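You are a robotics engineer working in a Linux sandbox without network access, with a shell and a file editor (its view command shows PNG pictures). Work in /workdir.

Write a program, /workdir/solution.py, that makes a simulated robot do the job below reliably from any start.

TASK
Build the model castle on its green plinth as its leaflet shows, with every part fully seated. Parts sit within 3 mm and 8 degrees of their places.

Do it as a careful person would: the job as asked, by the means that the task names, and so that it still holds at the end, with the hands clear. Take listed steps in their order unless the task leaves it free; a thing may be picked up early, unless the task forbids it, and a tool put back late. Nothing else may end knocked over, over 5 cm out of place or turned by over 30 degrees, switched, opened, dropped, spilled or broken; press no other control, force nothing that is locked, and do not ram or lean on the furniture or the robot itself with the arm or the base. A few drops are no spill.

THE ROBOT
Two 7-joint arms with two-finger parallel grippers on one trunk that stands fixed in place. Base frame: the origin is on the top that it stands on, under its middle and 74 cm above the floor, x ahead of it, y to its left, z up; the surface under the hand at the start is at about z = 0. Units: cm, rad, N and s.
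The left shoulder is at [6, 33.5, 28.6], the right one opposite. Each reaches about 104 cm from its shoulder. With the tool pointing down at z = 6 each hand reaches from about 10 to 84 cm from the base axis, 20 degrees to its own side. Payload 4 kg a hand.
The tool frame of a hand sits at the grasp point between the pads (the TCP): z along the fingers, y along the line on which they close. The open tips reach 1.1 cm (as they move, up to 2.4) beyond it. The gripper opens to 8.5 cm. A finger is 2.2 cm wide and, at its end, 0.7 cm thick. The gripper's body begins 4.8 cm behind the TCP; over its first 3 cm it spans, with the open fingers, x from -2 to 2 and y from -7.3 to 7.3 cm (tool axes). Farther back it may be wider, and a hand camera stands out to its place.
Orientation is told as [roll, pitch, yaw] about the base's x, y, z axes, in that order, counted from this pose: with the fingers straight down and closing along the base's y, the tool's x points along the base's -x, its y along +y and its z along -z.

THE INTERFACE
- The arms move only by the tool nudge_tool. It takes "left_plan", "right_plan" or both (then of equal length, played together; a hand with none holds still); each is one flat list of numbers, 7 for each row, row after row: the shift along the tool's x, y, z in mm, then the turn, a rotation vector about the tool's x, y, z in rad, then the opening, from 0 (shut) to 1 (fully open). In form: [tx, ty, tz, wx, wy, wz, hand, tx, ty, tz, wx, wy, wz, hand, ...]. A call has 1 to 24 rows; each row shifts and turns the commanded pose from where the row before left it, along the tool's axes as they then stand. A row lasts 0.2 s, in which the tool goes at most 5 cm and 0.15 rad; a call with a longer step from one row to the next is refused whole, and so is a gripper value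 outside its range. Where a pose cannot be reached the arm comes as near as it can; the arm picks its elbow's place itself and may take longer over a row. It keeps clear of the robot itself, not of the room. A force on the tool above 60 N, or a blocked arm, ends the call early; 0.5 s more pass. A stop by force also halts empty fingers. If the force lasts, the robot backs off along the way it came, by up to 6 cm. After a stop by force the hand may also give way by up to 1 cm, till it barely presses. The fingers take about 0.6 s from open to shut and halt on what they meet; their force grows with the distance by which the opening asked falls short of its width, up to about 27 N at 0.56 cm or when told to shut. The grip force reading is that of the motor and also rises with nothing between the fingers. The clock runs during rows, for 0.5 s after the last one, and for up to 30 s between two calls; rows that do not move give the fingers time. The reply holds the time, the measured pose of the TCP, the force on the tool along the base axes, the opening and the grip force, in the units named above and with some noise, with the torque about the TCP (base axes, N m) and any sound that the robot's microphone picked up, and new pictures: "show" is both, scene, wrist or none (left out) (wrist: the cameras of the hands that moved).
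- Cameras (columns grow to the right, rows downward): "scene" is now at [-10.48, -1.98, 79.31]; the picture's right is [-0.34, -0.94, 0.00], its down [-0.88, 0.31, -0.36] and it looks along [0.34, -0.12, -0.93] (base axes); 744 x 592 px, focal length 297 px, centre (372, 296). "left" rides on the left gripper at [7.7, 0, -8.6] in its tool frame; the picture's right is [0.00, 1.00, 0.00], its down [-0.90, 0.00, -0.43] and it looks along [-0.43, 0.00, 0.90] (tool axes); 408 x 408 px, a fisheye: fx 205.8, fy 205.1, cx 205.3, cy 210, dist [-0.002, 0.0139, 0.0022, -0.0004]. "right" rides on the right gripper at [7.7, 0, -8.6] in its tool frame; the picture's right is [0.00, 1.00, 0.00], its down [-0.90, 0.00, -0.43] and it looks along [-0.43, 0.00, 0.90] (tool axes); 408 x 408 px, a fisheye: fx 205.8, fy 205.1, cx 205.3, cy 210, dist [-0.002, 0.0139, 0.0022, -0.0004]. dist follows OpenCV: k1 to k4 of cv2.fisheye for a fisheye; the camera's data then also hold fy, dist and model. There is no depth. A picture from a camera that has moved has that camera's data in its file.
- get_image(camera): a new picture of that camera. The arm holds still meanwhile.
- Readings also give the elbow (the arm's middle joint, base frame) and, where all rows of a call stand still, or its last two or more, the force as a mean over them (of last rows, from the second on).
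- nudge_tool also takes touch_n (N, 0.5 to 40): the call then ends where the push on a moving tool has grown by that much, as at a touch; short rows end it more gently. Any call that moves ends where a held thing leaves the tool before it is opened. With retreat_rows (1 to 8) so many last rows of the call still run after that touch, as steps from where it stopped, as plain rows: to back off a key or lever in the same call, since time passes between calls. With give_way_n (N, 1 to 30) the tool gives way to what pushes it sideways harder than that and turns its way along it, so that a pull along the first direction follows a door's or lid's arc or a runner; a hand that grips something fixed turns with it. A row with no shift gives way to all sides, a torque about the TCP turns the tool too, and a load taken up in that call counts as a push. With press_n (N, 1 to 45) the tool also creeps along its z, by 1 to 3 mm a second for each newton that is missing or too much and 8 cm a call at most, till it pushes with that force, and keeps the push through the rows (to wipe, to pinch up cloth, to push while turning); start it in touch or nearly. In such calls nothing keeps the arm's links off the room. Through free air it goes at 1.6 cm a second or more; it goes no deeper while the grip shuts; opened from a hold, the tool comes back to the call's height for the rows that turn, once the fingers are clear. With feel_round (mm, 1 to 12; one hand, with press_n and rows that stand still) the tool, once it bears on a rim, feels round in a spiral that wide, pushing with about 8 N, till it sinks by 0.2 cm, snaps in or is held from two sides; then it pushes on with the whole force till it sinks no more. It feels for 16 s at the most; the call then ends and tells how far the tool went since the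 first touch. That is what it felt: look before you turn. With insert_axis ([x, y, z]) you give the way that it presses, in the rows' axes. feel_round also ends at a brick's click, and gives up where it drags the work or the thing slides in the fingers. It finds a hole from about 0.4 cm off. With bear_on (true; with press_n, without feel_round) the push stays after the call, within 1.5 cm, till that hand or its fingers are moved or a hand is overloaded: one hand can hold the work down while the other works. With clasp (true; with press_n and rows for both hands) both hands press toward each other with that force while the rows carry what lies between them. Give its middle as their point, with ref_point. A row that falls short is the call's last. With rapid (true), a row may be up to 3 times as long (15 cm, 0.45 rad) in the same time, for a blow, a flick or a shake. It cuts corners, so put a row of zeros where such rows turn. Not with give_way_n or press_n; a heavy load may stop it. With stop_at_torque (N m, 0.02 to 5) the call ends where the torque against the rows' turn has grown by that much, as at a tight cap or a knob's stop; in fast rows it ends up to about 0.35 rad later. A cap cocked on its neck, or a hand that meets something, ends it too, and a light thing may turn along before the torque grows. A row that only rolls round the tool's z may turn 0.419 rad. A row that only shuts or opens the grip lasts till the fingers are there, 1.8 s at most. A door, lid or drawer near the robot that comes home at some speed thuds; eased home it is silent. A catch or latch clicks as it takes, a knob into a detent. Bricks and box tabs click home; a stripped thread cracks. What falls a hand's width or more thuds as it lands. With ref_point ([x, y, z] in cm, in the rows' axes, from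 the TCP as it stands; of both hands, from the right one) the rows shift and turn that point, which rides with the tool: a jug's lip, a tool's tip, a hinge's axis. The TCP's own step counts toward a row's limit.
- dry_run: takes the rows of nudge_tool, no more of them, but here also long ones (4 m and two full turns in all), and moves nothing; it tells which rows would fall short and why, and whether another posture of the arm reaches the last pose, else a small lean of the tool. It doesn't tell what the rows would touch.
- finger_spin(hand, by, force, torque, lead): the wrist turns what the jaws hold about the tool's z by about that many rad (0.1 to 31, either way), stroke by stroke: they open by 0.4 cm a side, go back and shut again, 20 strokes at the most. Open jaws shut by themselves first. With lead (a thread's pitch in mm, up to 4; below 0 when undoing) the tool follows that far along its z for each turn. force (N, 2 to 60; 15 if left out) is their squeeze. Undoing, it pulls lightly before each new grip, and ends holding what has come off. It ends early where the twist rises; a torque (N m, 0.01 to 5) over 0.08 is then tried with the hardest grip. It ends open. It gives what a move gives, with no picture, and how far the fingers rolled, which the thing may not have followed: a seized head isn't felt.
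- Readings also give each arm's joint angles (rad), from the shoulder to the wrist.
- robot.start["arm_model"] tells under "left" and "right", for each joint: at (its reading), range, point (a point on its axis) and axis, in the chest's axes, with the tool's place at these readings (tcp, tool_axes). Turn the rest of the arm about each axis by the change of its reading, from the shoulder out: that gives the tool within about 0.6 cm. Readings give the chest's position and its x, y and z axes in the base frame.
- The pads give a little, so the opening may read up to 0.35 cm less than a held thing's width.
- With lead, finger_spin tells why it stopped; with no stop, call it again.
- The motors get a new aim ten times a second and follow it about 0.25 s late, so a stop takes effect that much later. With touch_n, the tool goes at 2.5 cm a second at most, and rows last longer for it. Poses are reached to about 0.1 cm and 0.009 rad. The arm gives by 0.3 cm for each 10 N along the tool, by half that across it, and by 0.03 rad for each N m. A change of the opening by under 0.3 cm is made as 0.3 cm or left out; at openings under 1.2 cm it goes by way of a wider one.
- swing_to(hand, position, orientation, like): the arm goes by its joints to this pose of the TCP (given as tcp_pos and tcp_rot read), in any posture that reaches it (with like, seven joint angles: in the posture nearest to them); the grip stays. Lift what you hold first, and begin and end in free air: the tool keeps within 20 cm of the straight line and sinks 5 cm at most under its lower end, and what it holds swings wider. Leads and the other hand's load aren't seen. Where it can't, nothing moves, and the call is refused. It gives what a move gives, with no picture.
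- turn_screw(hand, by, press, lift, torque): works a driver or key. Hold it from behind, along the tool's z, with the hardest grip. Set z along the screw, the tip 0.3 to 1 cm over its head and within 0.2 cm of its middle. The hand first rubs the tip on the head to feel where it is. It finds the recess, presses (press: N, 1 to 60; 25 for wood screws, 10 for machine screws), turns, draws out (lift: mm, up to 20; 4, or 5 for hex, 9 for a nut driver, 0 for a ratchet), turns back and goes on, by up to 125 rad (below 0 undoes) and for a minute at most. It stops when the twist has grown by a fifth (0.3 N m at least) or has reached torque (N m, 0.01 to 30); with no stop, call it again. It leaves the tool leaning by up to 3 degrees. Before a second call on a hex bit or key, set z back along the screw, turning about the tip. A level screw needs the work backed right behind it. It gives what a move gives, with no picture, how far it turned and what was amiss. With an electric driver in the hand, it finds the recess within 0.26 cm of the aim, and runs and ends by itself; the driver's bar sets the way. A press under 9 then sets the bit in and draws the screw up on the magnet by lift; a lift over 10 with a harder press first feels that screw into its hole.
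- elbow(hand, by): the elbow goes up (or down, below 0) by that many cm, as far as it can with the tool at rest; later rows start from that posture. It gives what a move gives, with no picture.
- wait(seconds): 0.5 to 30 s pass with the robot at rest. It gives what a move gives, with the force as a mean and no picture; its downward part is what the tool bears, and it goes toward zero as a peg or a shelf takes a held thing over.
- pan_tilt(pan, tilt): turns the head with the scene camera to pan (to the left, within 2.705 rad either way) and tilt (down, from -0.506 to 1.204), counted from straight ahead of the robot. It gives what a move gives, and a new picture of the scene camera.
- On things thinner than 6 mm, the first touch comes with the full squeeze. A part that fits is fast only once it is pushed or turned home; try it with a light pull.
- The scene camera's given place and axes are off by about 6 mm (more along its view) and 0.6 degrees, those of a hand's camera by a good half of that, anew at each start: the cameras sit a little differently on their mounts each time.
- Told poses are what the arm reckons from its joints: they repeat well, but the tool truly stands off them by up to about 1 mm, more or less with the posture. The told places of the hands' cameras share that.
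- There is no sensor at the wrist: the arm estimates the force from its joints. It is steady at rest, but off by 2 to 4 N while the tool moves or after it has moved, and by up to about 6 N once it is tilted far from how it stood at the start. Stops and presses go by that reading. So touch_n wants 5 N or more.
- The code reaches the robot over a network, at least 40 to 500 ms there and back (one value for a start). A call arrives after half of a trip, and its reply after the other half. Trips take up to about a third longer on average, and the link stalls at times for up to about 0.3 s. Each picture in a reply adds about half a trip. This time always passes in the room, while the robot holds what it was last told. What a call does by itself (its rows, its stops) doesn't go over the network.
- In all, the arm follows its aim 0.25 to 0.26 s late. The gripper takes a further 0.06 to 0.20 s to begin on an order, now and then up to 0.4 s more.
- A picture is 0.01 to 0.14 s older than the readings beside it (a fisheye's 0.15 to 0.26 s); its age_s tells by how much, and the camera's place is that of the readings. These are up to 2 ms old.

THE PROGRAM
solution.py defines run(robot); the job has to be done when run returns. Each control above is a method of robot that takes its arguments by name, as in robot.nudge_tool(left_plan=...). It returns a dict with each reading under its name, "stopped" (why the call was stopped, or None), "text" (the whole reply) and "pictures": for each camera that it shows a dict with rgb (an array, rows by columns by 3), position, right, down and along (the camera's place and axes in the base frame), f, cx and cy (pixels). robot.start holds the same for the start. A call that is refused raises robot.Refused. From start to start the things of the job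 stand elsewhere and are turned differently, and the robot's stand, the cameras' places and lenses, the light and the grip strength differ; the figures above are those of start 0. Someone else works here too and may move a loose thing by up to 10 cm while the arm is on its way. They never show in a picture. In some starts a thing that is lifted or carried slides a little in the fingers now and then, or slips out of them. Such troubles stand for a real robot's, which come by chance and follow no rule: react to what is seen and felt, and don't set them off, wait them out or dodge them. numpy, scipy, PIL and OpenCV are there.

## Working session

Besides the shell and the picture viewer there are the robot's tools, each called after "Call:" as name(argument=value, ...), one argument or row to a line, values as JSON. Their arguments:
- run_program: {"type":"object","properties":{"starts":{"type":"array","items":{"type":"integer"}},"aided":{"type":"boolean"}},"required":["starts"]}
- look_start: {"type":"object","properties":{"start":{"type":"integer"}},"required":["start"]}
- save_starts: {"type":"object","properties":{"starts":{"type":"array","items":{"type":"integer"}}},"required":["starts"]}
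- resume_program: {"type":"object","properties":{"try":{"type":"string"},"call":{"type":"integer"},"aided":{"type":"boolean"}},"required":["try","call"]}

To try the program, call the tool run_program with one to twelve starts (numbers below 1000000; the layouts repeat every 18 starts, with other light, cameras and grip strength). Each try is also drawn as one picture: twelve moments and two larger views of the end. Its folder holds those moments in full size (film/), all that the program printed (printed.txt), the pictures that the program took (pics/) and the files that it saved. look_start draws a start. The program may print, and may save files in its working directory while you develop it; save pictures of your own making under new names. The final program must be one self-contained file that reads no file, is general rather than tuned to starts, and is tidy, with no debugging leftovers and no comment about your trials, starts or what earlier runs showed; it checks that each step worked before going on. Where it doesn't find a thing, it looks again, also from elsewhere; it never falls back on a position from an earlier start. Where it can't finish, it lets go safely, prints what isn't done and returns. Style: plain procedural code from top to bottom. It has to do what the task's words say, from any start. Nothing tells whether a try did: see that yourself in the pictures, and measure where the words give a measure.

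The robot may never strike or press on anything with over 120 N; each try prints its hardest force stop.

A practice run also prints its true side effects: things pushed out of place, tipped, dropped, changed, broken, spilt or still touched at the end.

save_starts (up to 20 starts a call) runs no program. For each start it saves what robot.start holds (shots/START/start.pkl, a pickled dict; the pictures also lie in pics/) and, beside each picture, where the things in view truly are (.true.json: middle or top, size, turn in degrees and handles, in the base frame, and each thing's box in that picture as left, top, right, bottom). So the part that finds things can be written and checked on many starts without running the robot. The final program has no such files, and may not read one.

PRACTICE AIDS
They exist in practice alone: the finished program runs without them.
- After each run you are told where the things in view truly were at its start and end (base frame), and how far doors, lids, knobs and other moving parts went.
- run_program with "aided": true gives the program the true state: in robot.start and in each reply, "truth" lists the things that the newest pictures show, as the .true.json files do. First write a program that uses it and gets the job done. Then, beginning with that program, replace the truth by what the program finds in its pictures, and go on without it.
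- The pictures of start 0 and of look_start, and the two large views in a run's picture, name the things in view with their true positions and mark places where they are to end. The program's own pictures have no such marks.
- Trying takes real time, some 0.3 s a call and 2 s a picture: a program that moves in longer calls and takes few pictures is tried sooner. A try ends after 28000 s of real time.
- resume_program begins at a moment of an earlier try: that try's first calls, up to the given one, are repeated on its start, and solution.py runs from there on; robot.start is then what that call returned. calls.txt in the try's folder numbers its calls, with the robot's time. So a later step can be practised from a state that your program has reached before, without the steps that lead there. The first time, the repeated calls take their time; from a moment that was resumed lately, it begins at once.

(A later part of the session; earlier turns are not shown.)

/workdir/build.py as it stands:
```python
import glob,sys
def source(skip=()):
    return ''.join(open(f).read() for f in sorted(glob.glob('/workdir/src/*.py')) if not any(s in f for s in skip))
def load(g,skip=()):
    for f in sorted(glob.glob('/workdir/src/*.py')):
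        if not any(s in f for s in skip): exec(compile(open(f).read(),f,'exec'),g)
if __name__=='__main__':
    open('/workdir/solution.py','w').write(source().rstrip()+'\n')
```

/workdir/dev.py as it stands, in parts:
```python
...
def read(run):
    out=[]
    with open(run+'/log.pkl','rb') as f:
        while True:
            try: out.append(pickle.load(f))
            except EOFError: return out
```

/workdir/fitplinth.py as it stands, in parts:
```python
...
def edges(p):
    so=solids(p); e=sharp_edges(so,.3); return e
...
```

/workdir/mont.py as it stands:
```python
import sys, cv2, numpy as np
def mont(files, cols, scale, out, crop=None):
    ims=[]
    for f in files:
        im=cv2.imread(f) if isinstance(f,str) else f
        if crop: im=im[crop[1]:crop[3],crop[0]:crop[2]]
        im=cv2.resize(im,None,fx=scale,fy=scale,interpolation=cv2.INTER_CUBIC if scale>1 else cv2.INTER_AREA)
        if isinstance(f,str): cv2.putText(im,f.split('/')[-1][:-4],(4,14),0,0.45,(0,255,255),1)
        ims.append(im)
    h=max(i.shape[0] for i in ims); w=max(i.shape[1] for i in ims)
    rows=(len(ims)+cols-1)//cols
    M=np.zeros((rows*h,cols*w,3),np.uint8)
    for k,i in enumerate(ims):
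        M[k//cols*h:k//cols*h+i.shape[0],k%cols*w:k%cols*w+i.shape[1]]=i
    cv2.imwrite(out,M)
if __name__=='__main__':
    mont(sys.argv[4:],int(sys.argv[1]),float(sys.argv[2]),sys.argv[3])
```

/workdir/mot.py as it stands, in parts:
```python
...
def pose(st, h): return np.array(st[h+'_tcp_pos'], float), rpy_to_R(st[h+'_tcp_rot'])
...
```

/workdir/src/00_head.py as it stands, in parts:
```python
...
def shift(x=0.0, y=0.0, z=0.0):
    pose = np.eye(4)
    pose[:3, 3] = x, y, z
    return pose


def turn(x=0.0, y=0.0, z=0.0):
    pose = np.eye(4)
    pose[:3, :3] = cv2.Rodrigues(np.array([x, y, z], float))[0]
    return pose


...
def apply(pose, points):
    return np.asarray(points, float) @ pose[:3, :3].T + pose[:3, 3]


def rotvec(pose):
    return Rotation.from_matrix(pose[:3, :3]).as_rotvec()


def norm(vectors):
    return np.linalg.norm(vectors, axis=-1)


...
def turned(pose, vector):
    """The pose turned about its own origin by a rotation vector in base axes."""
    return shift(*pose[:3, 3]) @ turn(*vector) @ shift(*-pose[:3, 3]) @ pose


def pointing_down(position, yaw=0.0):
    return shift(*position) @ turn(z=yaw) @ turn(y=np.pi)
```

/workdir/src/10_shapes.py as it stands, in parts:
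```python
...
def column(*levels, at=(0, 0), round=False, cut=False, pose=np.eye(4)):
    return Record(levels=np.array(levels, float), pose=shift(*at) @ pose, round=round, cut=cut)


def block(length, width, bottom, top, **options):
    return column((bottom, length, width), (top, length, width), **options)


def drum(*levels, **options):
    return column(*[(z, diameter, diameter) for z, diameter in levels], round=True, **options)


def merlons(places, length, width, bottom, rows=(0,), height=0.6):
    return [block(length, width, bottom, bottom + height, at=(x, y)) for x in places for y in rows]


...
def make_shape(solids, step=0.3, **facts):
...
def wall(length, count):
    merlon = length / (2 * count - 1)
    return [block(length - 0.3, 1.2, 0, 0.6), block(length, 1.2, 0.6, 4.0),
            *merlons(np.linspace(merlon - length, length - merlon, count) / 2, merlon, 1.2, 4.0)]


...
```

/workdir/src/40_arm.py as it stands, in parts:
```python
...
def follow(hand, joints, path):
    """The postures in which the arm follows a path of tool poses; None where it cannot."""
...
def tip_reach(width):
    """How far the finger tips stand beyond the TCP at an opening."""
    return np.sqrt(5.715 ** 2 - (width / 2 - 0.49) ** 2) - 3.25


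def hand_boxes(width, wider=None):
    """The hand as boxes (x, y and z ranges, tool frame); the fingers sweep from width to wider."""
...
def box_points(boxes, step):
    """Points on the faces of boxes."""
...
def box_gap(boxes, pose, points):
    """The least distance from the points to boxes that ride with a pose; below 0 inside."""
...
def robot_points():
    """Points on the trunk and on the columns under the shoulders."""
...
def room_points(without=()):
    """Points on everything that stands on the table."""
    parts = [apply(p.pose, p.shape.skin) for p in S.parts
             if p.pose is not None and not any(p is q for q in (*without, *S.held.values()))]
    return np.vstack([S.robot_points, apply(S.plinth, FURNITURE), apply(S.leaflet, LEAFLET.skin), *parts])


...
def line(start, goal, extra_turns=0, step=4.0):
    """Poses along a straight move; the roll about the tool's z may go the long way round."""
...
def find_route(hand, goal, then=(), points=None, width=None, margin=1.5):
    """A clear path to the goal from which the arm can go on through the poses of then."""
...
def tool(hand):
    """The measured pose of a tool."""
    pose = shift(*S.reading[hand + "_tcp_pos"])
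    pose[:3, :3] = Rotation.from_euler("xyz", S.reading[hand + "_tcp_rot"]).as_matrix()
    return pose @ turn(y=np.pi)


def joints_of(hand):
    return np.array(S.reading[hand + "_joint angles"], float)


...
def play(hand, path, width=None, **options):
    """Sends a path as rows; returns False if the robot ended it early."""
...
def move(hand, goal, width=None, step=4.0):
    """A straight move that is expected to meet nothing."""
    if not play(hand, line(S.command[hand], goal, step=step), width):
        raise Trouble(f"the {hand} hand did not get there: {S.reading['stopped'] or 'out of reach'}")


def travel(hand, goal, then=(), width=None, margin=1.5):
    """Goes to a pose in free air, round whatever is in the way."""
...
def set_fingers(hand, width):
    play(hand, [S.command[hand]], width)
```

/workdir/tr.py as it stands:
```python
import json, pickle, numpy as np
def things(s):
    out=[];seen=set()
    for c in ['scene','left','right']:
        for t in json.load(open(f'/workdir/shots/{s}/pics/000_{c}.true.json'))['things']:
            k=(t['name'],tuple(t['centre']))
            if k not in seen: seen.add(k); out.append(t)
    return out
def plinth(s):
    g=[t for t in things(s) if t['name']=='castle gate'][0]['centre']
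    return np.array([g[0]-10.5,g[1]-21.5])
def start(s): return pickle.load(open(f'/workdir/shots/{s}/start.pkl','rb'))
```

View /workdir/v/a.png

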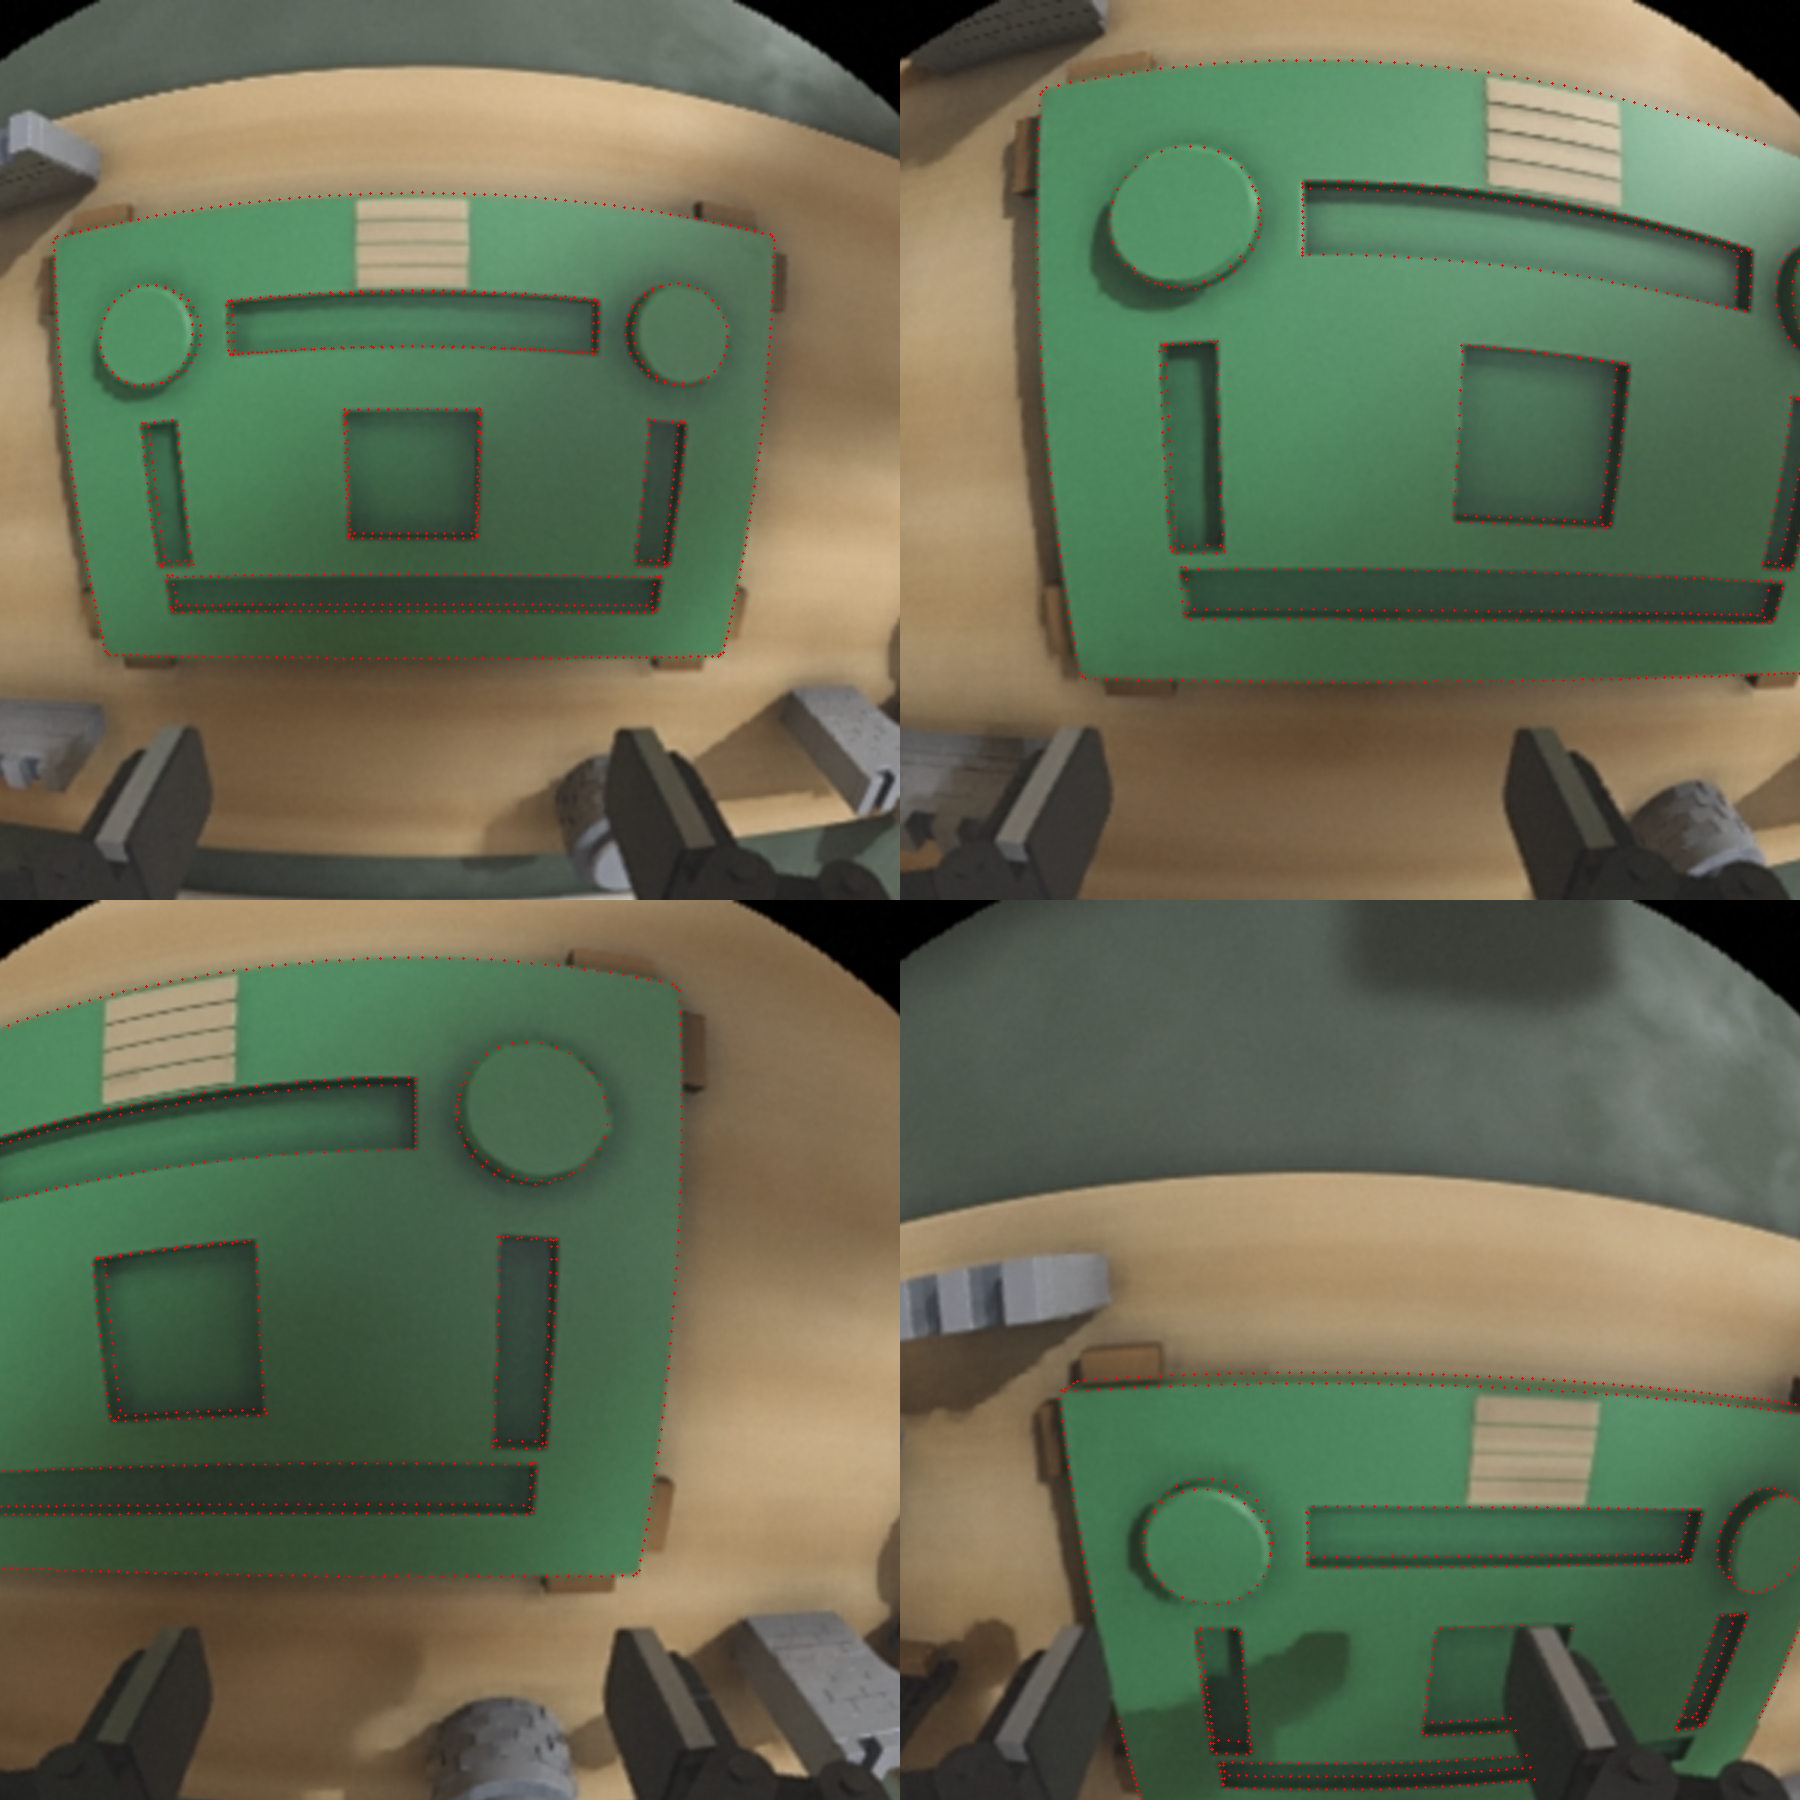

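```bash
cd /workdir
cat >> src/10_shapes.py <<'E'
PLINTH_TOP = 2.3

PLINTH = make_shape([
    block(23, 15, -1.4, 0),
    block(16.88, 1.28, -0.6, 0, at=(0, 5.1), cut=True), block(4.08, 4.08, -0.6, 0, at=(0, 1.2), cut=True),
    block(11.08, 1.68, -0.6, 0, at=(0, -3.6), cut=True),
    *[block(1.28, 4.88, -0.6, 0, at=(x, 1.6), cut=True) for x in (-8, 8)],
    *[drum((0, 3.1), (0.7, 3.1), at=(x, -3.6)) for x in (-8, 8)]], step=0.4)

SHAPES = {
    "short wall": make_shape(wall(5.1, 4)),
    "long wall": make_shape(wall(17.1, 10)),
    "keep": make_shape([block(4, 4, 0, 7.5), block(3, 3, 7.5, 8.2)]),
    "gate": make_shape([
        block(11, 1.6, 0, 6), *merlons((-5.17, -3.9, 3.9, 5.17), 0.66, 1.6, 6),
        block(3.3, 1.6, 0, 2.55, cut=True), block(4.3, 0.5, 0, 6, cut=True),
        drum((-0.8, 3.3), (0.8, 3.3), cut=True, pose=shift(z=2.55) @ turn(x=np.pi / 2))]),
    "portcullis": make_shape([block(4.2, 0.4, 0, 7.3)]),
    "gatehouse top": make_shape([
        block(6.2, 2.6, 0, 2.5), *merlons(np.linspace(-2.77, 2.77, 5), 0.66, 0.5, 2.5, rows=(-1.05, 1.05)),
        block(6.2, 1.7, 0, 1.0, cut=True), block(4.3, 0.5, 1.0, 2.3, cut=True)]),
    "tower foot": make_shape([drum((0, 4.4), (3.7, 4.4)), drum((3.7, 3.1), (4.4, 3.1)),
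                              drum((0, 3.16), (3, 3.16), cut=True)]),
    "turret": make_shape([drum((0, 4.4), (2.9, 4.4), (3.3, 5), (3.7, 5)), drum((3.7, 3.1), (4.4, 3.1)),
                          drum((0, 3.16), (3, 3.16), cut=True)]),
    "roof": make_shape([drum((0, 4.8), (1, 4.8), (4.2, 0.1)), drum((0, 3.16), (0.9, 3.16), cut=True)]),
    "battlement": make_shape([
        block(4.6, 4.6, 0, 1.3), *merlons((-1.97, -0.66, 0.66, 1.97), 0.66, 0.66, 1.3, rows=(-1.97, 1.97)),
        *merlons((-1.97, 1.97), 0.66, 0.66, 1.3, rows=(-0.66, 0.66)),
        drum((1.3, 1.2), (2.7, 1.2)), drum((1.3, 0.6), (2.7, 0.6), cut=True), block(3.1, 3.1, 0, 0.8, cut=True)]),
    "flag": make_shape([drum((0, 0.5), (5.3, 0.5)),
                        column((0.2, 1.4, 0.1), (2.15, 0.05, 0.1), pose=shift(z=4.6) @ turn(y=np.pi / 2))], step=0.2),
}
E
cat > devinit.py <<'E'
from tr import things as _things, plinth as _plinth
TRUE={'short castle wall':'short wall','long castle wall':'long wall','castle keep':'keep','castle gate':'gate','portcullis':'portcullis','gatehouse top':'gatehouse top','grey tower foot':'tower foot','white turret':'turret','blue turret roof':'roof','keep battlement':'battlement','red flag':'flag'}
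def true_pose(t):
    sh=SHAPES[TRUE[t['name']]]
    return shift(*t['centre'])@turn(z=np.radians(t['yaw']))@turn(x=np.radians(t['tilt']) if t['tilt']>60 else 0)@shift(*-sh.middle)
def dev_start(robot, s):
    S.robot=robot; S.reading=robot.start
    S.arm_model={h:{k:np.array(v) for k,v in robot.start['arm_model'][h].items()} for h in HANDS}
    S.chest=np.array(robot.start['chest position'])
    S.command={h:tool(h) for h in HANDS}; S.grip={h:1. for h in HANDS}; S.held={h:None for h in HANDS}
    p=_plinth(s); S.plinth=shift(p[0],p[1],2.3)@turn(z=-np.pi/2)
    S.robot_points=robot_points(); S.mount={c:np.eye(4) for c in ('left','right','scene')}
    S.parts=[]
    global FURNITURE, LEAFLET
    FURNITURE=PLINTH.skin
    S.leaflet=S.plinth@shift(0,22.5,-2.3)@turn(x=-0.468)
    LEAFLET=Record(skin=box_points(np.array([[(-27,27),(0,.5),(0,29.7)]]),1.5))
    for t in _things(s):
        if t['name'] not in TRUE: continue
        S.parts.append(Record(name=TRUE[t['name']],pose=true_pose(t),shape=SHAPES[TRUE[t['name']]],tilt=t['tilt']))
def cam_at(target,R,dist,up):
    a=np.arctan2(-0.431,0.9024)+up
    T=R.copy(); T[:3,3]=np.array(target,float)-R[:3,:3]@(np.array([np.sin(a),0,np.cos(a)])*dist+[7.7,0,-8.6]); return T
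E
python3 -c "
from tr import *
for s in (4,17):
  print(plinth(s))
  for t in things(s): print(t['name'],t['centre'],t['yaw'],t['tilt'])"; time python3 -c "
import build; build.load(globals())
for n,s in SHAPES.items(): print(n,s.bounds.ravel().round(2),len(s.edges[0]),len(s.sides),len(s.skin))"
```

```text
[30.5 11.5]
long castle wall [42.3, -8.3, 3.2] -153.0 0
short castle wall [15.9, 11.8, 2.8] 3.0 13
short castle wall [38.4, -18.0, 3.2] -149.0 0
castle gate [41.0, 33.0, 4.2] -90.0 0
portcullis [32.5, -8.5, 4.6] -90.0 0
gatehouse top [32.2, 37.0, 2.5] -42.0 0
grey tower foot [18.7, 27.3, 3.1] -51.0 0
white turret [21.3, 37.5, 3.1] -144.0 0
blue turret roof [24.4, 49.4, 3.0] 82.0 0
grey tower foot [43.2, 17.8, 3.1] 129.0 0
white turret [48.5, 40.7, 3.1] -55.0 0
blue turret roof [33.0, 49.3, 3.0] 67.0 0
castle keep [24.2, -25.5, 5.0] 165.0 0
keep battlement [47.6, -20.2, 2.3] -21.0 0
red flag [41.5, -23.5, 3.5] -90.0 2
castle plinth [30.5, 11.5, 2.0] -90.0 0
[30.5 11.5]
long castle wall [44.9, -10.6, 3.2] -66.0 0
short castle wall [37.8, -26.2, 3.2] -63.0 0
short castle wall [37.3, -17.2, 3.2] 87.0 0
castle gate [41.0, 33.0, 4.2] -90.0 0
portcullis [32.5, -8.5, 4.6] -90.0 0
gatehouse top [49.5, 41.7, 2.4] -178.0 17
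grey tower foot [18.8, 25.5, 3.1] 84.0 0
white turret [23.8, 34.0, 3.1] -90.0 0
blue turret roof [18.4, 49.5, 2.7] -73.0 17
grey tower foot [46.0, 16.6, 3.1] -112.0 0
white turret [35.0, 37.7, 3.1] -7.0 0
blue turret roof [45.4, 50.6, 2.8] 50.0 18
castle keep [20.5, -24.8, 5.0] -142.0 0
keep battlement [26.6, -17.8, 2.3] 110.0 0
red flag [41.5, -23.5, 3.5] -90.0 2
castle plinth [30.5, 11.5, 2.0] -90.0 0
short wall [-2.55  2.55 -0.6   0.6   0.    4.6 ] 232 0 588
long wall [-8.55  8.55 -0.6   0.6   0.    4.6 ] 538 0 1668
keep [-2.   2.  -2.   2.   0.   8.2] 292 0 1286
gate [-5.5  5.5 -0.8  0.8  0.   6.6] 520 0 1792
portcullis [-2.1  2.1 -0.2  0.2  0.   7.3] 156 0 365
gatehouse top [-3.1  3.1 -1.3  1.3  0.   3.1] 512 0 1185
tower foot [-2.2  2.2 -2.2  2.2  0.   4.4] 222 14 1072
turret [-2.5  2.5 -2.5  2.5  0.   4.4] 338 14 1248
roof [-2.4  2.4 -2.4  2.4  0.   4.2] 166 14 712
battlement [-2.3  2.3 -2.3  2.3  0.   2.7] 492 5 1182
flag [-0.25  2.15 -0.25  0.25  0.    5.3 ] 70 26 98
real	0m1.341s
user	0m1.130s
sys	0m0.212s
```

```bash
cd /workdir; cat > solution.py <<'E'
import sys; sys.path.insert(0,'/workdir')
import build, dev, pickle; build.load(globals()); exec(open('/workdir/devinit.py').read())
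Q=np.pi/2
# name, place (u,v,z,yaw), entry depth, closing angle(s) rel. part x, width, tip z, deliberate offset
JOB=[('short wall',(8,1.6,-.6,Q),.6,Q,1.2,2.2,(0,0)),('short wall',(-8,1.6,-.6,Q),.6,Q,1.2,2.2,(.15,.1)),
('long wall',(0,5.1,-.6,0),.6,Q,1.2,2.2,(0,0)),('keep',(0,1.2,-.6,0),.6,0,4,5.2,(0,0)),('gate',(0,-3.6,-.6,0),.6,Q,1.6,4.4,(0,0)),
('portcullis',(0,-3.6,-.6,0),6,Q,.4,6.2,(0,0)),('gatehouse top',(0,-3.6,4.4,0),1.3,0,6.2,1.7,(0,0)),
('tower foot',(8,-3.6,0,0),.7,.87,4.4,2,(0,0)),('tower foot',(-8,-3.6,0,0),.7,-.87,4.4,2,(.12,-.1)),
('turret',(8,-3.6,3.7,0),.7,.87,5,2.6,(0,0)),('turret',(-8,-3.6,3.7,0),.7,-.87,5,2.6,(0,0)),
('roof',(8,-3.6,7.4,0),.7,.87,4.8,.2,(0,0)),('roof',(-8,-3.6,7.4,0),.7,-.87,4.8,.2,(0,0)),
('battlement',(0,1.2,6.9,0),.7,0,4.6,.2,(0,0)),('flag',(0,1.2,8.2,0),1.4,Q,.5,3.7,(0,0))]
def tell(tag,h,goal):
    r=S.reading; d=tool(h)[:3,3]-goal[:3,3]
    print('  ',tag,'t',r['time'],'d',d.round(2),'rot',rotvec(tool(h)@inv(goal)).round(3),'F',r.get(h+'_mean force',r[h+'_force']),'M',r[h+'_moment'],'w',r[h+'_grip_width'],'stop',r['stopped'],{k:v for k,v in r.items() if k not in S.robot.start and k not in('stopped','text','pictures','truth') and 'mean' not in k})
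def run(robot):
    robot=dev.Log(robot); dev_start(robot,4); notes=[]
    for p in S.parts:
        if p.tilt==13: c=apply(p.pose,p.shape.middle); p.pose=shift(*c)@turn(y=-np.radians(13))@shift(*-c)@p.pose
        if p.name=='flag': p.pose=shift(41.5,-22.55,.9)@turn(z=-Q)
        if p.name!='flag' and p.tilt==0: p.pose[2,3]=.9
    done=[]
    for name,(u,v,z,yaw),depth,ang,w,tip,off in JOB:
        place=S.plinth@shift(u,v,z)@turn(z=yaw)
        cands=[p for p in S.parts if p.name==name and not any(p is q for q in done)]
        part=min(cands,key=lambda p:norm(p.pose[:3,3]-place[:3,3])); done.append(part)
        hand='right' if part.pose[1,3]<20 or (part.pose[1,3]<30 and part.pose[0,3]<25) else 'left'
        if name=='turret' and part.pose[0,3]<25: hand='right'
        if name=='roof' and part.pose[0,3]<25: hand='right'
        o=OTHER[hand]
        print(name,hand)
        try:
          travel(o,pointing_down((36,11.5+SIDE[o]*(48 if o=='left' else 45),28),SIDE[o]*1.0))
          sym={'keep':4,'battlement':4,'flag':1}.get(name,12 if name in('tower foot','turret','roof') else 2)
          best=None
          for k in range(sym):
            for f in (0,1):
              g=pointing_down((0,0,tip+tip_reach(w)),ang-Q+f*np.pi)
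              pk=part.pose@turn(z=2*np.pi*k/sym)@g; pl=place@g
              gap=box_gap(hand_boxes(w,min(w+2,8.5)),pk,room_points([part]))
              up=shift(z=9)@pk; 
              path=find_route(hand,up,then=line(up,pk))
              if path is None or gap<.2: continue
              P=follow(hand,joints_of(hand),path+line(up,shift(z=12)@pl)+line(shift(z=12)@pl,pl))
              if P is None: continue
              cost=len(P)-10*min(gap,1)
              if best is None or cost<best[0]: best=cost,pk,pl,g,k
          _,pk,pl,g,k=best
          up=shift(z=9)@pk
          travel(hand,up,then=line(up,pk),width=min(w+2,8.5)); robot.get_image(camera=hand)
          move(hand,pk@shift(z=-3)); move(hand,pk,step=1); set_fingers(hand,0); tell('grip',hand,pk)
          robot.get_image(camera=hand)
          part.in_hand=inv(g); S.held[hand]=part
          move(hand,shift(z=2)@pk,step=1); move(hand,shift(z=16-part.pose[2,3])@pk)
          hi=shift(z=16-place[2,3])@pl
          travel(hand,hi,then=line(hi,pl)); robot.get_image(camera=hand)
          aim=shift(off[0],off[1])@pl
          hover=shift(z=depth+.3)@aim
          move(hand,shift(z=2)@hover); move(hand,hover,step=1); tell('hover',hand,pl)
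          for _ in range(2):
              e=hover[:3,3]-tool(hand)[:3,3]; er=rotvec(hover@inv(tool(hand))); play(hand,[shift(*e)@turned(S.command[hand],er)]); tell('fine',hand,pl)
          robot.get_image(camera=hand); notes.append((name,hand,robot.n,tool(hand),part.in_hand,place))
          c=S.command[hand]
          play(hand,line(c,shift(z=-depth-.5)@c,step=.15 if depth<2 else .4),touch_n=6); tell('touch',hand,pl)
          robot.get_image(camera=hand)
          if tool(hand)[2,3]-pl[2,3]>.25:
              play(hand,[S.command[hand]]*3,press_n=12,feel_round=3); S.command[hand]=tool(hand); tell('feel',hand,pl); print(S.reading['text'][-500:])
              robot.get_image(camera=hand)
          play(hand,[S.command[hand]]*8,press_n=12); S.command[hand]=tool(hand); tell('press',hand,pl)
          robot.get_image(camera=hand)
          set_fingers(hand,w+.6); tell('open',hand,pl); S.held[hand]=None; part.pose=place
          move(hand,shift(z=4)@S.command[hand],step=1.5); robot.get_image(camera=hand)
          move(hand,shift(z=6)@S.command[hand]); r=robot.get_image(camera=hand)
          for t in r['truth']:
              if TRUE.get(t['name'])==name and norm(np.array(t['centre'])-apply(place,part.shape.middle))<3: print('   truth',t['centre'],t['yaw'],t['tilt'],t['foot_top_z'],'want',apply(place,part.shape.middle).round(2))
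        except Exception as e:
          import traceback; traceback.print_exc(file=sys.stdout)
          if S.held[hand]: break
        pickle.dump(notes,open('notes.pkl','wb'))
E
```

```text
(no output)
```

Call:
run_program(
  starts=[4],
  aided=true,
)

```text
start 4: the program ran to its end; ended at 426 s after 308 calls; force stops 0; side effects: none; picture: runs/010_start4/film.png
truly, at the start (base frame, cm): long castle wall middle [42.3, -8.3, 3.2], turned -153.0 degrees; short castle wall middle [15.9, 11.8, 2.8], turned 3.0 degrees; short castle wall middle [38.4, -18.0, 3.2], turned -149.0 degrees; castle gate middle [41.0, 33.0, 4.2], turned -90.0 degrees; portcullis middle [32.5, -8.5, 4.6], turned -90.0 degrees; gatehouse top middle [32.2, 37.0, 2.5], turned -42.0 degrees; grey tower foot middle [18.7, 27.3, 3.1], turned -51.0 degrees; white turret middle [21.3, 37.5, 3.1], turned -144.0 degrees; blue turret roof middle [24.4, 49.4, 3.0], turned 82.0 degrees; grey tower foot middle [43.2, 17.8, 3.1], turned 129.0 degrees; white turret middle [48.5, 40.7, 3.1], turned -55.0 degrees; blue turret roof middle [33.0, 49.3, 3.0], turned 67.0 degrees; castle keep middle [24.2, -25.5, 5.0], turned 165.0 degrees; keep battlement middle [47.6, -20.2, 2.3], turned -21.0 degrees; red flag middle [41.5, -23.5, 3.5], turned -90.0 degrees; castle plinth middle [30.5, 11.5, 2.0], turned -90.0 degrees
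truly, at the end (base frame, cm): long castle wall middle [35.7, 11.6, 3.9], turned -90.0 degrees; short castle wall middle [32.2, 3.6, 3.9], turned 0.0 degrees; short castle wall middle [32.2, 17.6, 2.8], turned 171.0 degrees; castle gate middle [27.0, 11.6, 4.9], turned -90.0 degrees; portcullis middle [27.0, 11.5, 5.3], turned -90.0 degrees; gatehouse top middle [27.0, 11.5, 8.4], turned -90.0 degrees; grey tower foot middle [26.9, 19.6, 4.4], turned -30.0 degrees; white turret middle [21.3, 37.5, 3.1], turned -144.0 degrees; blue turret roof middle [24.4, 49.4, 3.0], turned 82.0 degrees; grey tower foot middle [27.0, 3.6, 4.4], turned 152.0 degrees; white turret middle [26.9, 19.5, 8.0], turned 1.0 degrees; blue turret roof middle [26.9, 19.5, 11.5], turned 119.0 degrees; castle keep middle [24.2, -25.5, 5.0], turned 165.0 degrees; keep battlement middle [31.7, 11.6, 3.6], turned -1.0 degrees; red flag middle [31.7, 10.5, 6.1], turned -88.0 degrees; castle plinth middle [30.6, 11.6, 2.0], turned -90.0 degrees
 -0.14  0.31] rot [-0.002  0.002  0.002] F [0.2, -0.6, -2.6] M [0.24, -0.02, -0.1] w 4.6 stop None {"right joints allow a turn about the tool's z of": [5.934, -1.745]}
   fine t 385.8 d [-0.01 -0.02  0.94] rot [-0.004  0.002  0.002] F [0.6, -1.0, -1.8] M [0.18, 0.05, -0.1] w 4.6 stop None {"right joints allow a turn about the tool's z of": [5.934, -1.745]}
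   fine t 386.7 d [0.02 0.06 1.05] rot [ 0.009 -0.005 -0.007] F [0.8, -0.5, -2.9] M [0.25, 0.09, -0.11] w 4.6 stop None {"right joints allow a turn about the tool's z of": [5.934, -1.745]}
   touch t 389.2 d [ 0.02  0.02 -0.14] rot [ 0.007 -0.005 -0.007] F [0.2, -1.3, -2.7] M [0.29, 0.0, -0.11] w 4.6 stop None {"right joints allow a turn about the tool's z of": [5.934, -1.745]}
   press t 391.8 d [ 0.    0.04 -4.73] rot [ 0.007 -0.005 -0.007] F [0.02, -1.12, -1.83] M [0.28, -0.17, -0.22] w 4.6 stop None {"right joints allow a turn about the tool's z of": [5.934, -1.745]}
   open t 393.6 d [ 0.01  0.05 -4.72] rot [ 0.007 -0.005 -0.007] F [-0.9, -0.71, -1.15] M [0.27, -0.18, -0.22] w 5.24 stop None {"right joints allow a turn about the tool's z of": [5.934, -1.745]}
flag right
   grip t 405.8 d [0.01 0.07 0.  ] rot [-0.002  0.001  0.002] F [-0.52, -0.04, -0.69] M [-0.03, 0.01, 0.06] w 0.48 stop None {"right joints allow a turn about the tool's z of": [5.585, -2.967]}
   hover t 413.3 d [0.   0.02 1.7 ] rot [-0.002  0.002  0.002] F [-0.4, 0.0, -0.9] M [0.15, -0.15, 0.05] w 0.48 stop None {"right joints allow a turn about the tool's z of": [4.363, -3.316]}
   fine t 414.2 d [0.01 0.03 1.74] rot [-0.002  0.002  0.002] F [-0.3, 0.0, -1.2] M [0.14, -0.15, 0.05] w 0.48 stop None {"right joints allow a turn about the tool's z of": [4.363, -3.316]}
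   fine t 415.0 d [0.01 0.03 1.74] rot [-0.002  0.002  0.002] F [-0.4, -0.1, -1.2] M [0.15, -0.15, 0.05] w 0.48 stop None {"right joints allow a turn about the tool's z of": [4.363, -3.316]}
   touch t 418.6 d [ 0.01  0.02 -0.23] rot [-0.002  0.002  0.002] F [-1.0, -1.9, -1.1] M [0.41, -0.22, 0.0] w 0.48 stop None {"right joints allow a turn about the tool's z of": [4.363, -3.316]}
   press t 421.3 d [-0.02 -0.02 -4.56] rot [-0.002  0.002  0.004] F [-0.01, -0.85, -1.06] M [0.18, 0.04, -0.01] w 0.48 stop None {"right joints allow a turn about the tool's z of": [4.363, -3.316]}
   open t 422.8 d [-0.03 -0.02 -4.52] rot [ 0.    -0.007  0.002] F [-0.32, -1.03, -1.59] M [0.22, 0.02, -0.05] w 1.08 stop None {"right joints allow a turn about the tool's z of": [4.363, -3.316]}
```

```bash
cd /workdir; sed -e 's/{"[a-z]* joints allow[^]]*\]/{/' runs/010_start4/printed.txt | grep -v "^   \(open\|hover\)" | cut -c1-330 | awk '/fine/{n++; if(n%2)next} {print}' | head -130
```

```text
short wall right
   grip t 8.7 d [-0.08 -0.07  0.01] rot [0.002 0.002 0.003] F [0.71, -2.03, -0.12] M [0.37, 0.1, 0.1] w 1.2 stop None {}
   fine t 17.8 d [-0.07 -0.01  0.82] rot [0. 0. 0.] F [0.5, -0.3, -0.9] M [0.2, 0.15, 0.06] w 1.2 stop None {}
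   touch t 20.2 d [-0.05  0.02 -0.03] rot [-0.002  0.003  0.002] F [-1.2, -1.1, 2.9] M [0.11, -0.06, 0.06] w 1.2 stop None {}
   press t 22.8 d [-0.02  0.06 -0.05] rot [-0.002  0.009  0.002] F [-1.45, -3.09, 10.99] M [0.06, 0.22, 0.06] w 1.2 stop None {}
   truth [32.1, 3.6, 3.9] 0.0 0 [1.6, 6.2] want [32.1  3.5  4. ]
short wall right
   grip t 37.6 d [-0.08 -0.12 -0.74] rot [ 0.003 -0.01  -0.003] F [0.33, -0.72, -1.09] M [0.24, -0.02, -0.07] w 1.2 stop None {}
   fine t 47.6 d [0.07 0.18 0.9 ] rot [ 0.003  0.001 -0.004] F [-0.8, -1.5, -1.1] M [0.26, -0.15, -0.18] w 1.2 stop None {}
   touch t 50.2 d [ 0.1   0.15 -0.2 ] rot [ 0.002  0.001 -0.004] F [0.8, -2.1, 0.2] M [0.33, -0.11, -0.13] w 1.2 stop None {}
   press t 52.6 d [ 0.15  0.25 -0.21] rot [ 0.005 -0.007 -0.006] F [-1.03, -3.53, 10.3] M [0.22, -0.42, -0.16] w 1.2 stop None {}
   truth [32.1, 17.6, 2.8] 171.0 90 [2.2, 3.4] want [32.1 19.5  4. ]
long wall right
   grip t 64.6 d [-0.02 -0.1  -0.91] rot [ 0.003  0.006 -0.002] F [-1.08, -1.73, 0.93] M [0.1, 0.1, -0.13] w 1.2 stop None {}
   fine t 74.2 d [0.   0.02 0.79] rot [ 0.003 -0.    -0.001] F [-1.4, -2.2, -3.9] M [0.39, -0.33, 0.09] w 1.2 stop None {}
   touch t 76.7 d [ 0.07 -0.01 -0.3 ] rot [ 0.003 -0.    -0.001] F [-1.7, -1.7, -1.6] M [0.41, -0.31, -0.04] w 1.2 stop None {}
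   press t 79.2 d [ 0.07  0.   -1.03] rot [ 0.002 -0.    -0.   ] F [-2.25, -3.16, 7.84] M [0.37, -0.17, 0.11] w 1.2 stop None {}
   truth [35.6, 11.6, 3.9] -90.0 0 [1.6, 6.2] want [35.6 11.5  4. ]
keep right
Traceback (most recent call last):
  File "solution.py", line 47, in run
    _,pk,pl,g,k=best
    ^^^^^^^^^^^
TypeError: cannot unpack non-iterable NoneType object
gate left
   grip t 100.0 d [-0.01  0.03  0.06] rot [0.004 0.    0.002] F [1.34, 0.1, 0.6] M [0.03, 0.23, -0.09] w 1.6 stop None {}
   fine t 109.5 d [ 0.   -0.03  0.93] rot [-0.     0.004  0.002] F [0.5, 0.9, 0.1] M [-0.16, 0.03, -0.22] w 1.6 stop None {}
   touch t 111.6 d [0.02 0.05 0.44] rot [-0.     0.002  0.002] F [0.4, 1.3, 1.2] M [-0.07, 0.0, -0.1] w 1.6 stop stopped in row 6 (left hand): the force on the tool changed by as much as was asked; the commanded pose now lies on the row's line, as far along as the tool got {, 'stopped in row 6 (left hand)': "the force on the too
   feel t 120.8 d [-0.04  0.2   0.02] rot [-0.017  0.002 -0.003] F [-0.71, 1.67, 7.35] M [0.1, -0.07, -0.19] w 1.6 stop stopped in row 3 (left hand): it sank and bears again, or is held from two sides; the commanded pose is now the measured one {, 'the left tool went since the first touch': [-0.08, 0.15, -0.4], 'stopped in row 3
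ger_force: 0.0
right_joint angles: [0.335, 0.019, 0.37, 1.962, -0.012, 1.162, 2.18]
right_elbow: [7.11, -33.21, 70.61]
left joints allow a turn about the tool's z of: [6.283, -2.094]
the left tool went since the first touch: [-0.08, 0.15, -0.4]
chest position: [-0.0, 0.01, 28.58]
chest axes: [[1.0, 0.0, 0.0], [0.0, 1.0, 0.0], [0.0, 0.0, 1.0]]
head pan, tilt: [0.211, 1.065]
stopped in row 3 (left hand): it sank and bears again, or is held from two sides; the commanded pose is now the measured one
   press t 123.3 d [ 0.    0.15 -0.07] rot [-0.01   0.002 -0.001] F [-1.98, -0.28, 10.2] M [0.25, 0.1, -0.04] w 1.6 stop None {}
   truth [26.9, 11.6, 4.9] -90.0 0 [1.6, 8.2] want [26.9 11.5  5. ]
portcullis right
   grip t 140.1 d [-0.02  0.06 -0.6 ] rot [0.005 0.    0.002] F [-1.18, -2.48, -1.66] M [0.4, -0.25, -0.02] w 0.4 stop None {}
   fine t 150.7 d [0.13 0.02 6.28] rot [ 0.003 -0.002 -0.007] F [-0.9, -2.7, -1.5] M [0.44, -0.01, -0.07] w 0.4 stop None {}
   touch t 152.6 d [ 0.09 -0.02  5.27] rot [ 0.     0.    -0.005] F [-1.4, -1.5, -0.8] M [0.3, -0.16, 0.01] w 0.4 stop stopped in row 5 (right hand): the force on the tool changed by as much as was asked; the commanded pose now lies on the row's line, as far along as the tool got {, 'stopped in row 5 (right hand)': "the force on
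   feel t 173.5 d [ 0.24  0.11 -0.33] rot [ 0.007  0.007 -0.012] F [-0.27, -1.0, 5.45] M [0.11, -0.01, -0.04] w 0.4 stop None {, 'the right tool went since the first touch': [0.17, 0.06, 0.02]}
 2.1, 6.4]
right_mean force: [-0.27, -1.0, 5.45]
right_moment: [0.11, -0.01, -0.04]
right_grip_width: 0.4
right_finger_force: 26.9
right_joint angles: [1.112, 0.66, -0.01, 1.639, -0.005, 0.841, 0.44]
right_elbow: [17.92, -10.11, 61.81]
right joints allow a turn about the tool's z of: [4.363, -3.491]
the right tool went since the first touch: [0.17, 0.06, 0.02]
chest position: [-0.0, 0.01, 28.58]
chest axes: [[1.0, 0.0, 0.0001], [0.0, 1.0, 0.0], [-0.0001, 0.0, 1.0]]
head pan, tilt: [0.211, 1.065]
   press t 176.0 d [ 0.25  0.11 -0.34] rot [ 0.005  0.007 -0.012] F [-4.61, 0.11, 11.3] M [0.03, 0.0, -0.02] w 0.4 stop None {}
   truth [27.0, 11.6, 5.3] -90.0 0 [1.6, 8.9] want [26.9  11.5   5.35]
gatehouse top left
   grip t 194.7 d [-0.12  0.01 -0.44] rot [-0.012  0.002 -0.005] F [1.0, 0.36, 0.35] M [-0.07, 0.16, -0.18] w 6.2 stop None {}
   fine t 205.2 d [0.04 0.05 1.57] rot [-0.003  0.003  0.004] F [-0.2, -0.4, -0.2] M [0.13, 0.01, -0.08] w 6.2 stop None {}
   touch t 208.7 d [ 0.05 -0.02 -0.24] rot [-0.003  0.003  0.004] F [0.4, 0.1, 1.3] M [-0.07, 0.12, -0.08] w 6.2 stop None {}
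   press t 211.2 d [ 0.05 -0.02 -0.27] rot [-0.009  0.002  0.004] F [-0.8, 2.22, 10.77] M [-0.24, 0.07, -0.18] w 6.2 stop None {}
   truth [27.0, 11.4, 8.4] -90.0 0 [6.8, 9.9] want [26.9  11.5   8.25]
tower foot right
   grip t 234.2 d [ 0.16 -0.32 -0.56] rot [-0.002 -0.006  0.004] F [-0.38, -1.72, -0.64] M [0.27, -0.22, 0.06] w 4.28 stop None {}
   fine t 243.8 d [-0.02  0.02  0.85] rot [ 0.003 -0.003 -0.   ] F [-1.9, -2.1, -0.6] M [0.34, -0.41, 0.03] w 4.28 stop None {}
   touch t 246.4 d [ 0.    0.02 -0.28] rot [ 0.002 -0.004 -0.   ] F [-1.4, -0.9, -2.5] M [0.21, -0.27, 0.07] w 4.28 stop None {}
   press t 248.9 d [ 0.02  0.06 -0.68] rot [ 0.003 -0.007 -0.   ] F [-2.8, -3.54, 10.53] M [0.14, 0.04, -0.05] w 4.28 stop None {}
   truth [27.0, 3.6, 4.4] 152.0 0 [2.2, 6.6] want [26.9  3.5  4.5]
tower foot right
   grip t 267.5 d [ 0.06 -0.04 -0.54] rot [-0.005  0.003 -0.002] F [-1.0, -2.22, -0.9] M [0.52, -0.11, 0.0] w 4.36 stop None {}
   fine t 276.1 d [ 0.21 -0.09  0.92] rot [-0.003  0.001 -0.001] F [-0.7, -2.1, -0.2] M [0.42, 0.0, 0.08] w 4.36 stop None {}
   touch t 278.9 d [ 0.14 -0.06 -0.18] rot [-0.002  0.002 -0.001] F [0.7, 1.8, -0.9] M [0.04, 0.21, 0.1] w 4.36 stop None {}
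   press t 281.3 d [ 0.18  0.05 -0.68] rot [0.002 0.002 0.001] F [-2.19, -2.12, 9.58] M [-0.23, -0.01, 0.04] w 4.36 stop None {}
   truth [27.0, 19.6, 4.4] -31.0 0 [2.2, 6.6] want [26.9 19.5  4.5]
turret right
Traceback (most recent call last):
  File "solution.py", line 47, in run
    _,pk,pl,g,k=best
    ^^^^^^^^^^^
TypeError: cannot unpack non-iterable NoneType object
turret left
   grip t 308.6 d [ 0.04 -0.1  -0.13] rot [ 0.013  0.002 -0.001] F [0.56, 0.5, 1.21] M [0.04, 0.14, -0.11] w 4.96 stop None {}
   fine t 320.1 d [-0.02  0.1   0.95] rot [-0.     0.005  0.006] F [-0.3, 0.2, -1.3] M [0.03, -0.02, -0.11] w 4.96 stop None {}
   touch t 322.5 d [ 0.    0.05 -0.19] rot [-0.     0.005  0.006] F [0.0, 0.4, -0.4] M [0.0, -0.05, -0.1] w 4.96 stop None {}
   press t 325.0 d [ 0.08  0.   -0.34] rot [0.    0.003 0.004] F [-1.76, 0.11, 10.89] M [0.05, 0.02, -0.11] w 4.96 stop None {}
   truth [26.9, 19.5, 8.0] 1.0 0 [5.8, 10.2] want [26.9 19.5  8.2]
roof right
Traceback (most recent call last):
  File "solution.py", line 32, in run
    travel(o,pointing_down((36,11.5+SIDE[o]*(48 if o=='left' else 45),28),SIDE[o]*1.0))
    ~~~~~~^^^^^^^^^^^^^^^^^^^^^^^^^^^^^^^^^^^^^^^^^^^^^^^^^^^^^^^^^^^^^^^^^^^^^^^^^^^^^
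  File "/workdir/src/40_arm.py", line 261, in travel
    raise Trouble(f"no clear way for the {hand} hand")
<run_path>.Trouble: no clear way for the left hand
roof left
   grip t 340.3 d [ 0.01  0.06 -0.18] rot [-0.    -0.002 -0.002] F [-0.64, 0.32, 5.45] M [-0.1, -0.02, -0.08] w 4.72 stop None {}
   fine t 350.3 d [ 0.02 -0.03  1.04] rot [-0.001  0.002  0.002] F [-0.1, 0.0, -0.2] M [-0.08, 0.03, -0.17] w 4.72 stop None {}
   touch t 352.7 d [-0.05  0.03 -0.22] rot [-0.001  0.002  0.001] F [1.1, 0.3, -0.7] M [0.01, 0.19, -0.14] w 4.72 stop None {}
   press t 355.3 d [ 0.02  0.   -0.5 ] rot [-0.001  0.002  0.001] F [-0.53, 0.88, 10.81] M [0.1, 0.3, -0.04] w 4.72 stop None {}
   truth [26.9, 19.5, 11.5] 119.0 0 [9.4, 13.6] want [26.9 19.5 11.8]
battlement right
   grip t 376.3 d [-0.01 -0.22 -0.2 ] rot [-0.001 -0.002  0.004] F [-1.65, -3.35, 10.62] M [0.31, 0.07, 0.09] w 4.6 stop None {}
   fine t 386.7 d [0.02 0.06 1.05] rot [ 0.009 -0.005 -0.007] F [0.8, -0.5, -2.9] M [0.25, 0.09, -0.11] w 4.6 stop None {}
   touch t 389.2 d [ 0.02  0.02 -0.14] rot [ 0.007 -0.005 -0.007] F [0.2, -1.3, -2.7] M [0.29, 0.0, -0.11] w 4.6 stop None {}
   press t 391.8 d [ 0.    0.04 -4.73] rot [ 0.007 -0.005 -0.007] F [0.02, -1.12, -1.83] M [0.28, -0.17, -0.22] w 4.6 stop None {}
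flag right
   grip t 405.8 d [0.01 0.07 0.  ] rot [-0.002  0.001  0.002] F [-0.52, -0.04, -0.69] M [-0.03, 0.01, 0.06] w 0.48 stop None {}
   fine t 415.0 d [0.01 0.03 1.74] rot [-0.002  0.002  0.002] F [-0.4, -0.1, -1.2] M [0.15, -0.15, 0.05] w 0.48 stop None {}
   touch t 418.6 d [ 0.01  0.02 -0.23] rot [-0.002  0.002  0.002] F [-1.0, -1.9, -1.1] M [0.41, -0.22, 0.0] w 0.48 stop None {}
   press t 421.3 d [-0.02 -0.02 -4.56] rot [-0.002  0.002  0.004] F [-0.01, -0.85, -1.06] M [0.18, 0.04, -0.01] w 0.48 stop None {}
```

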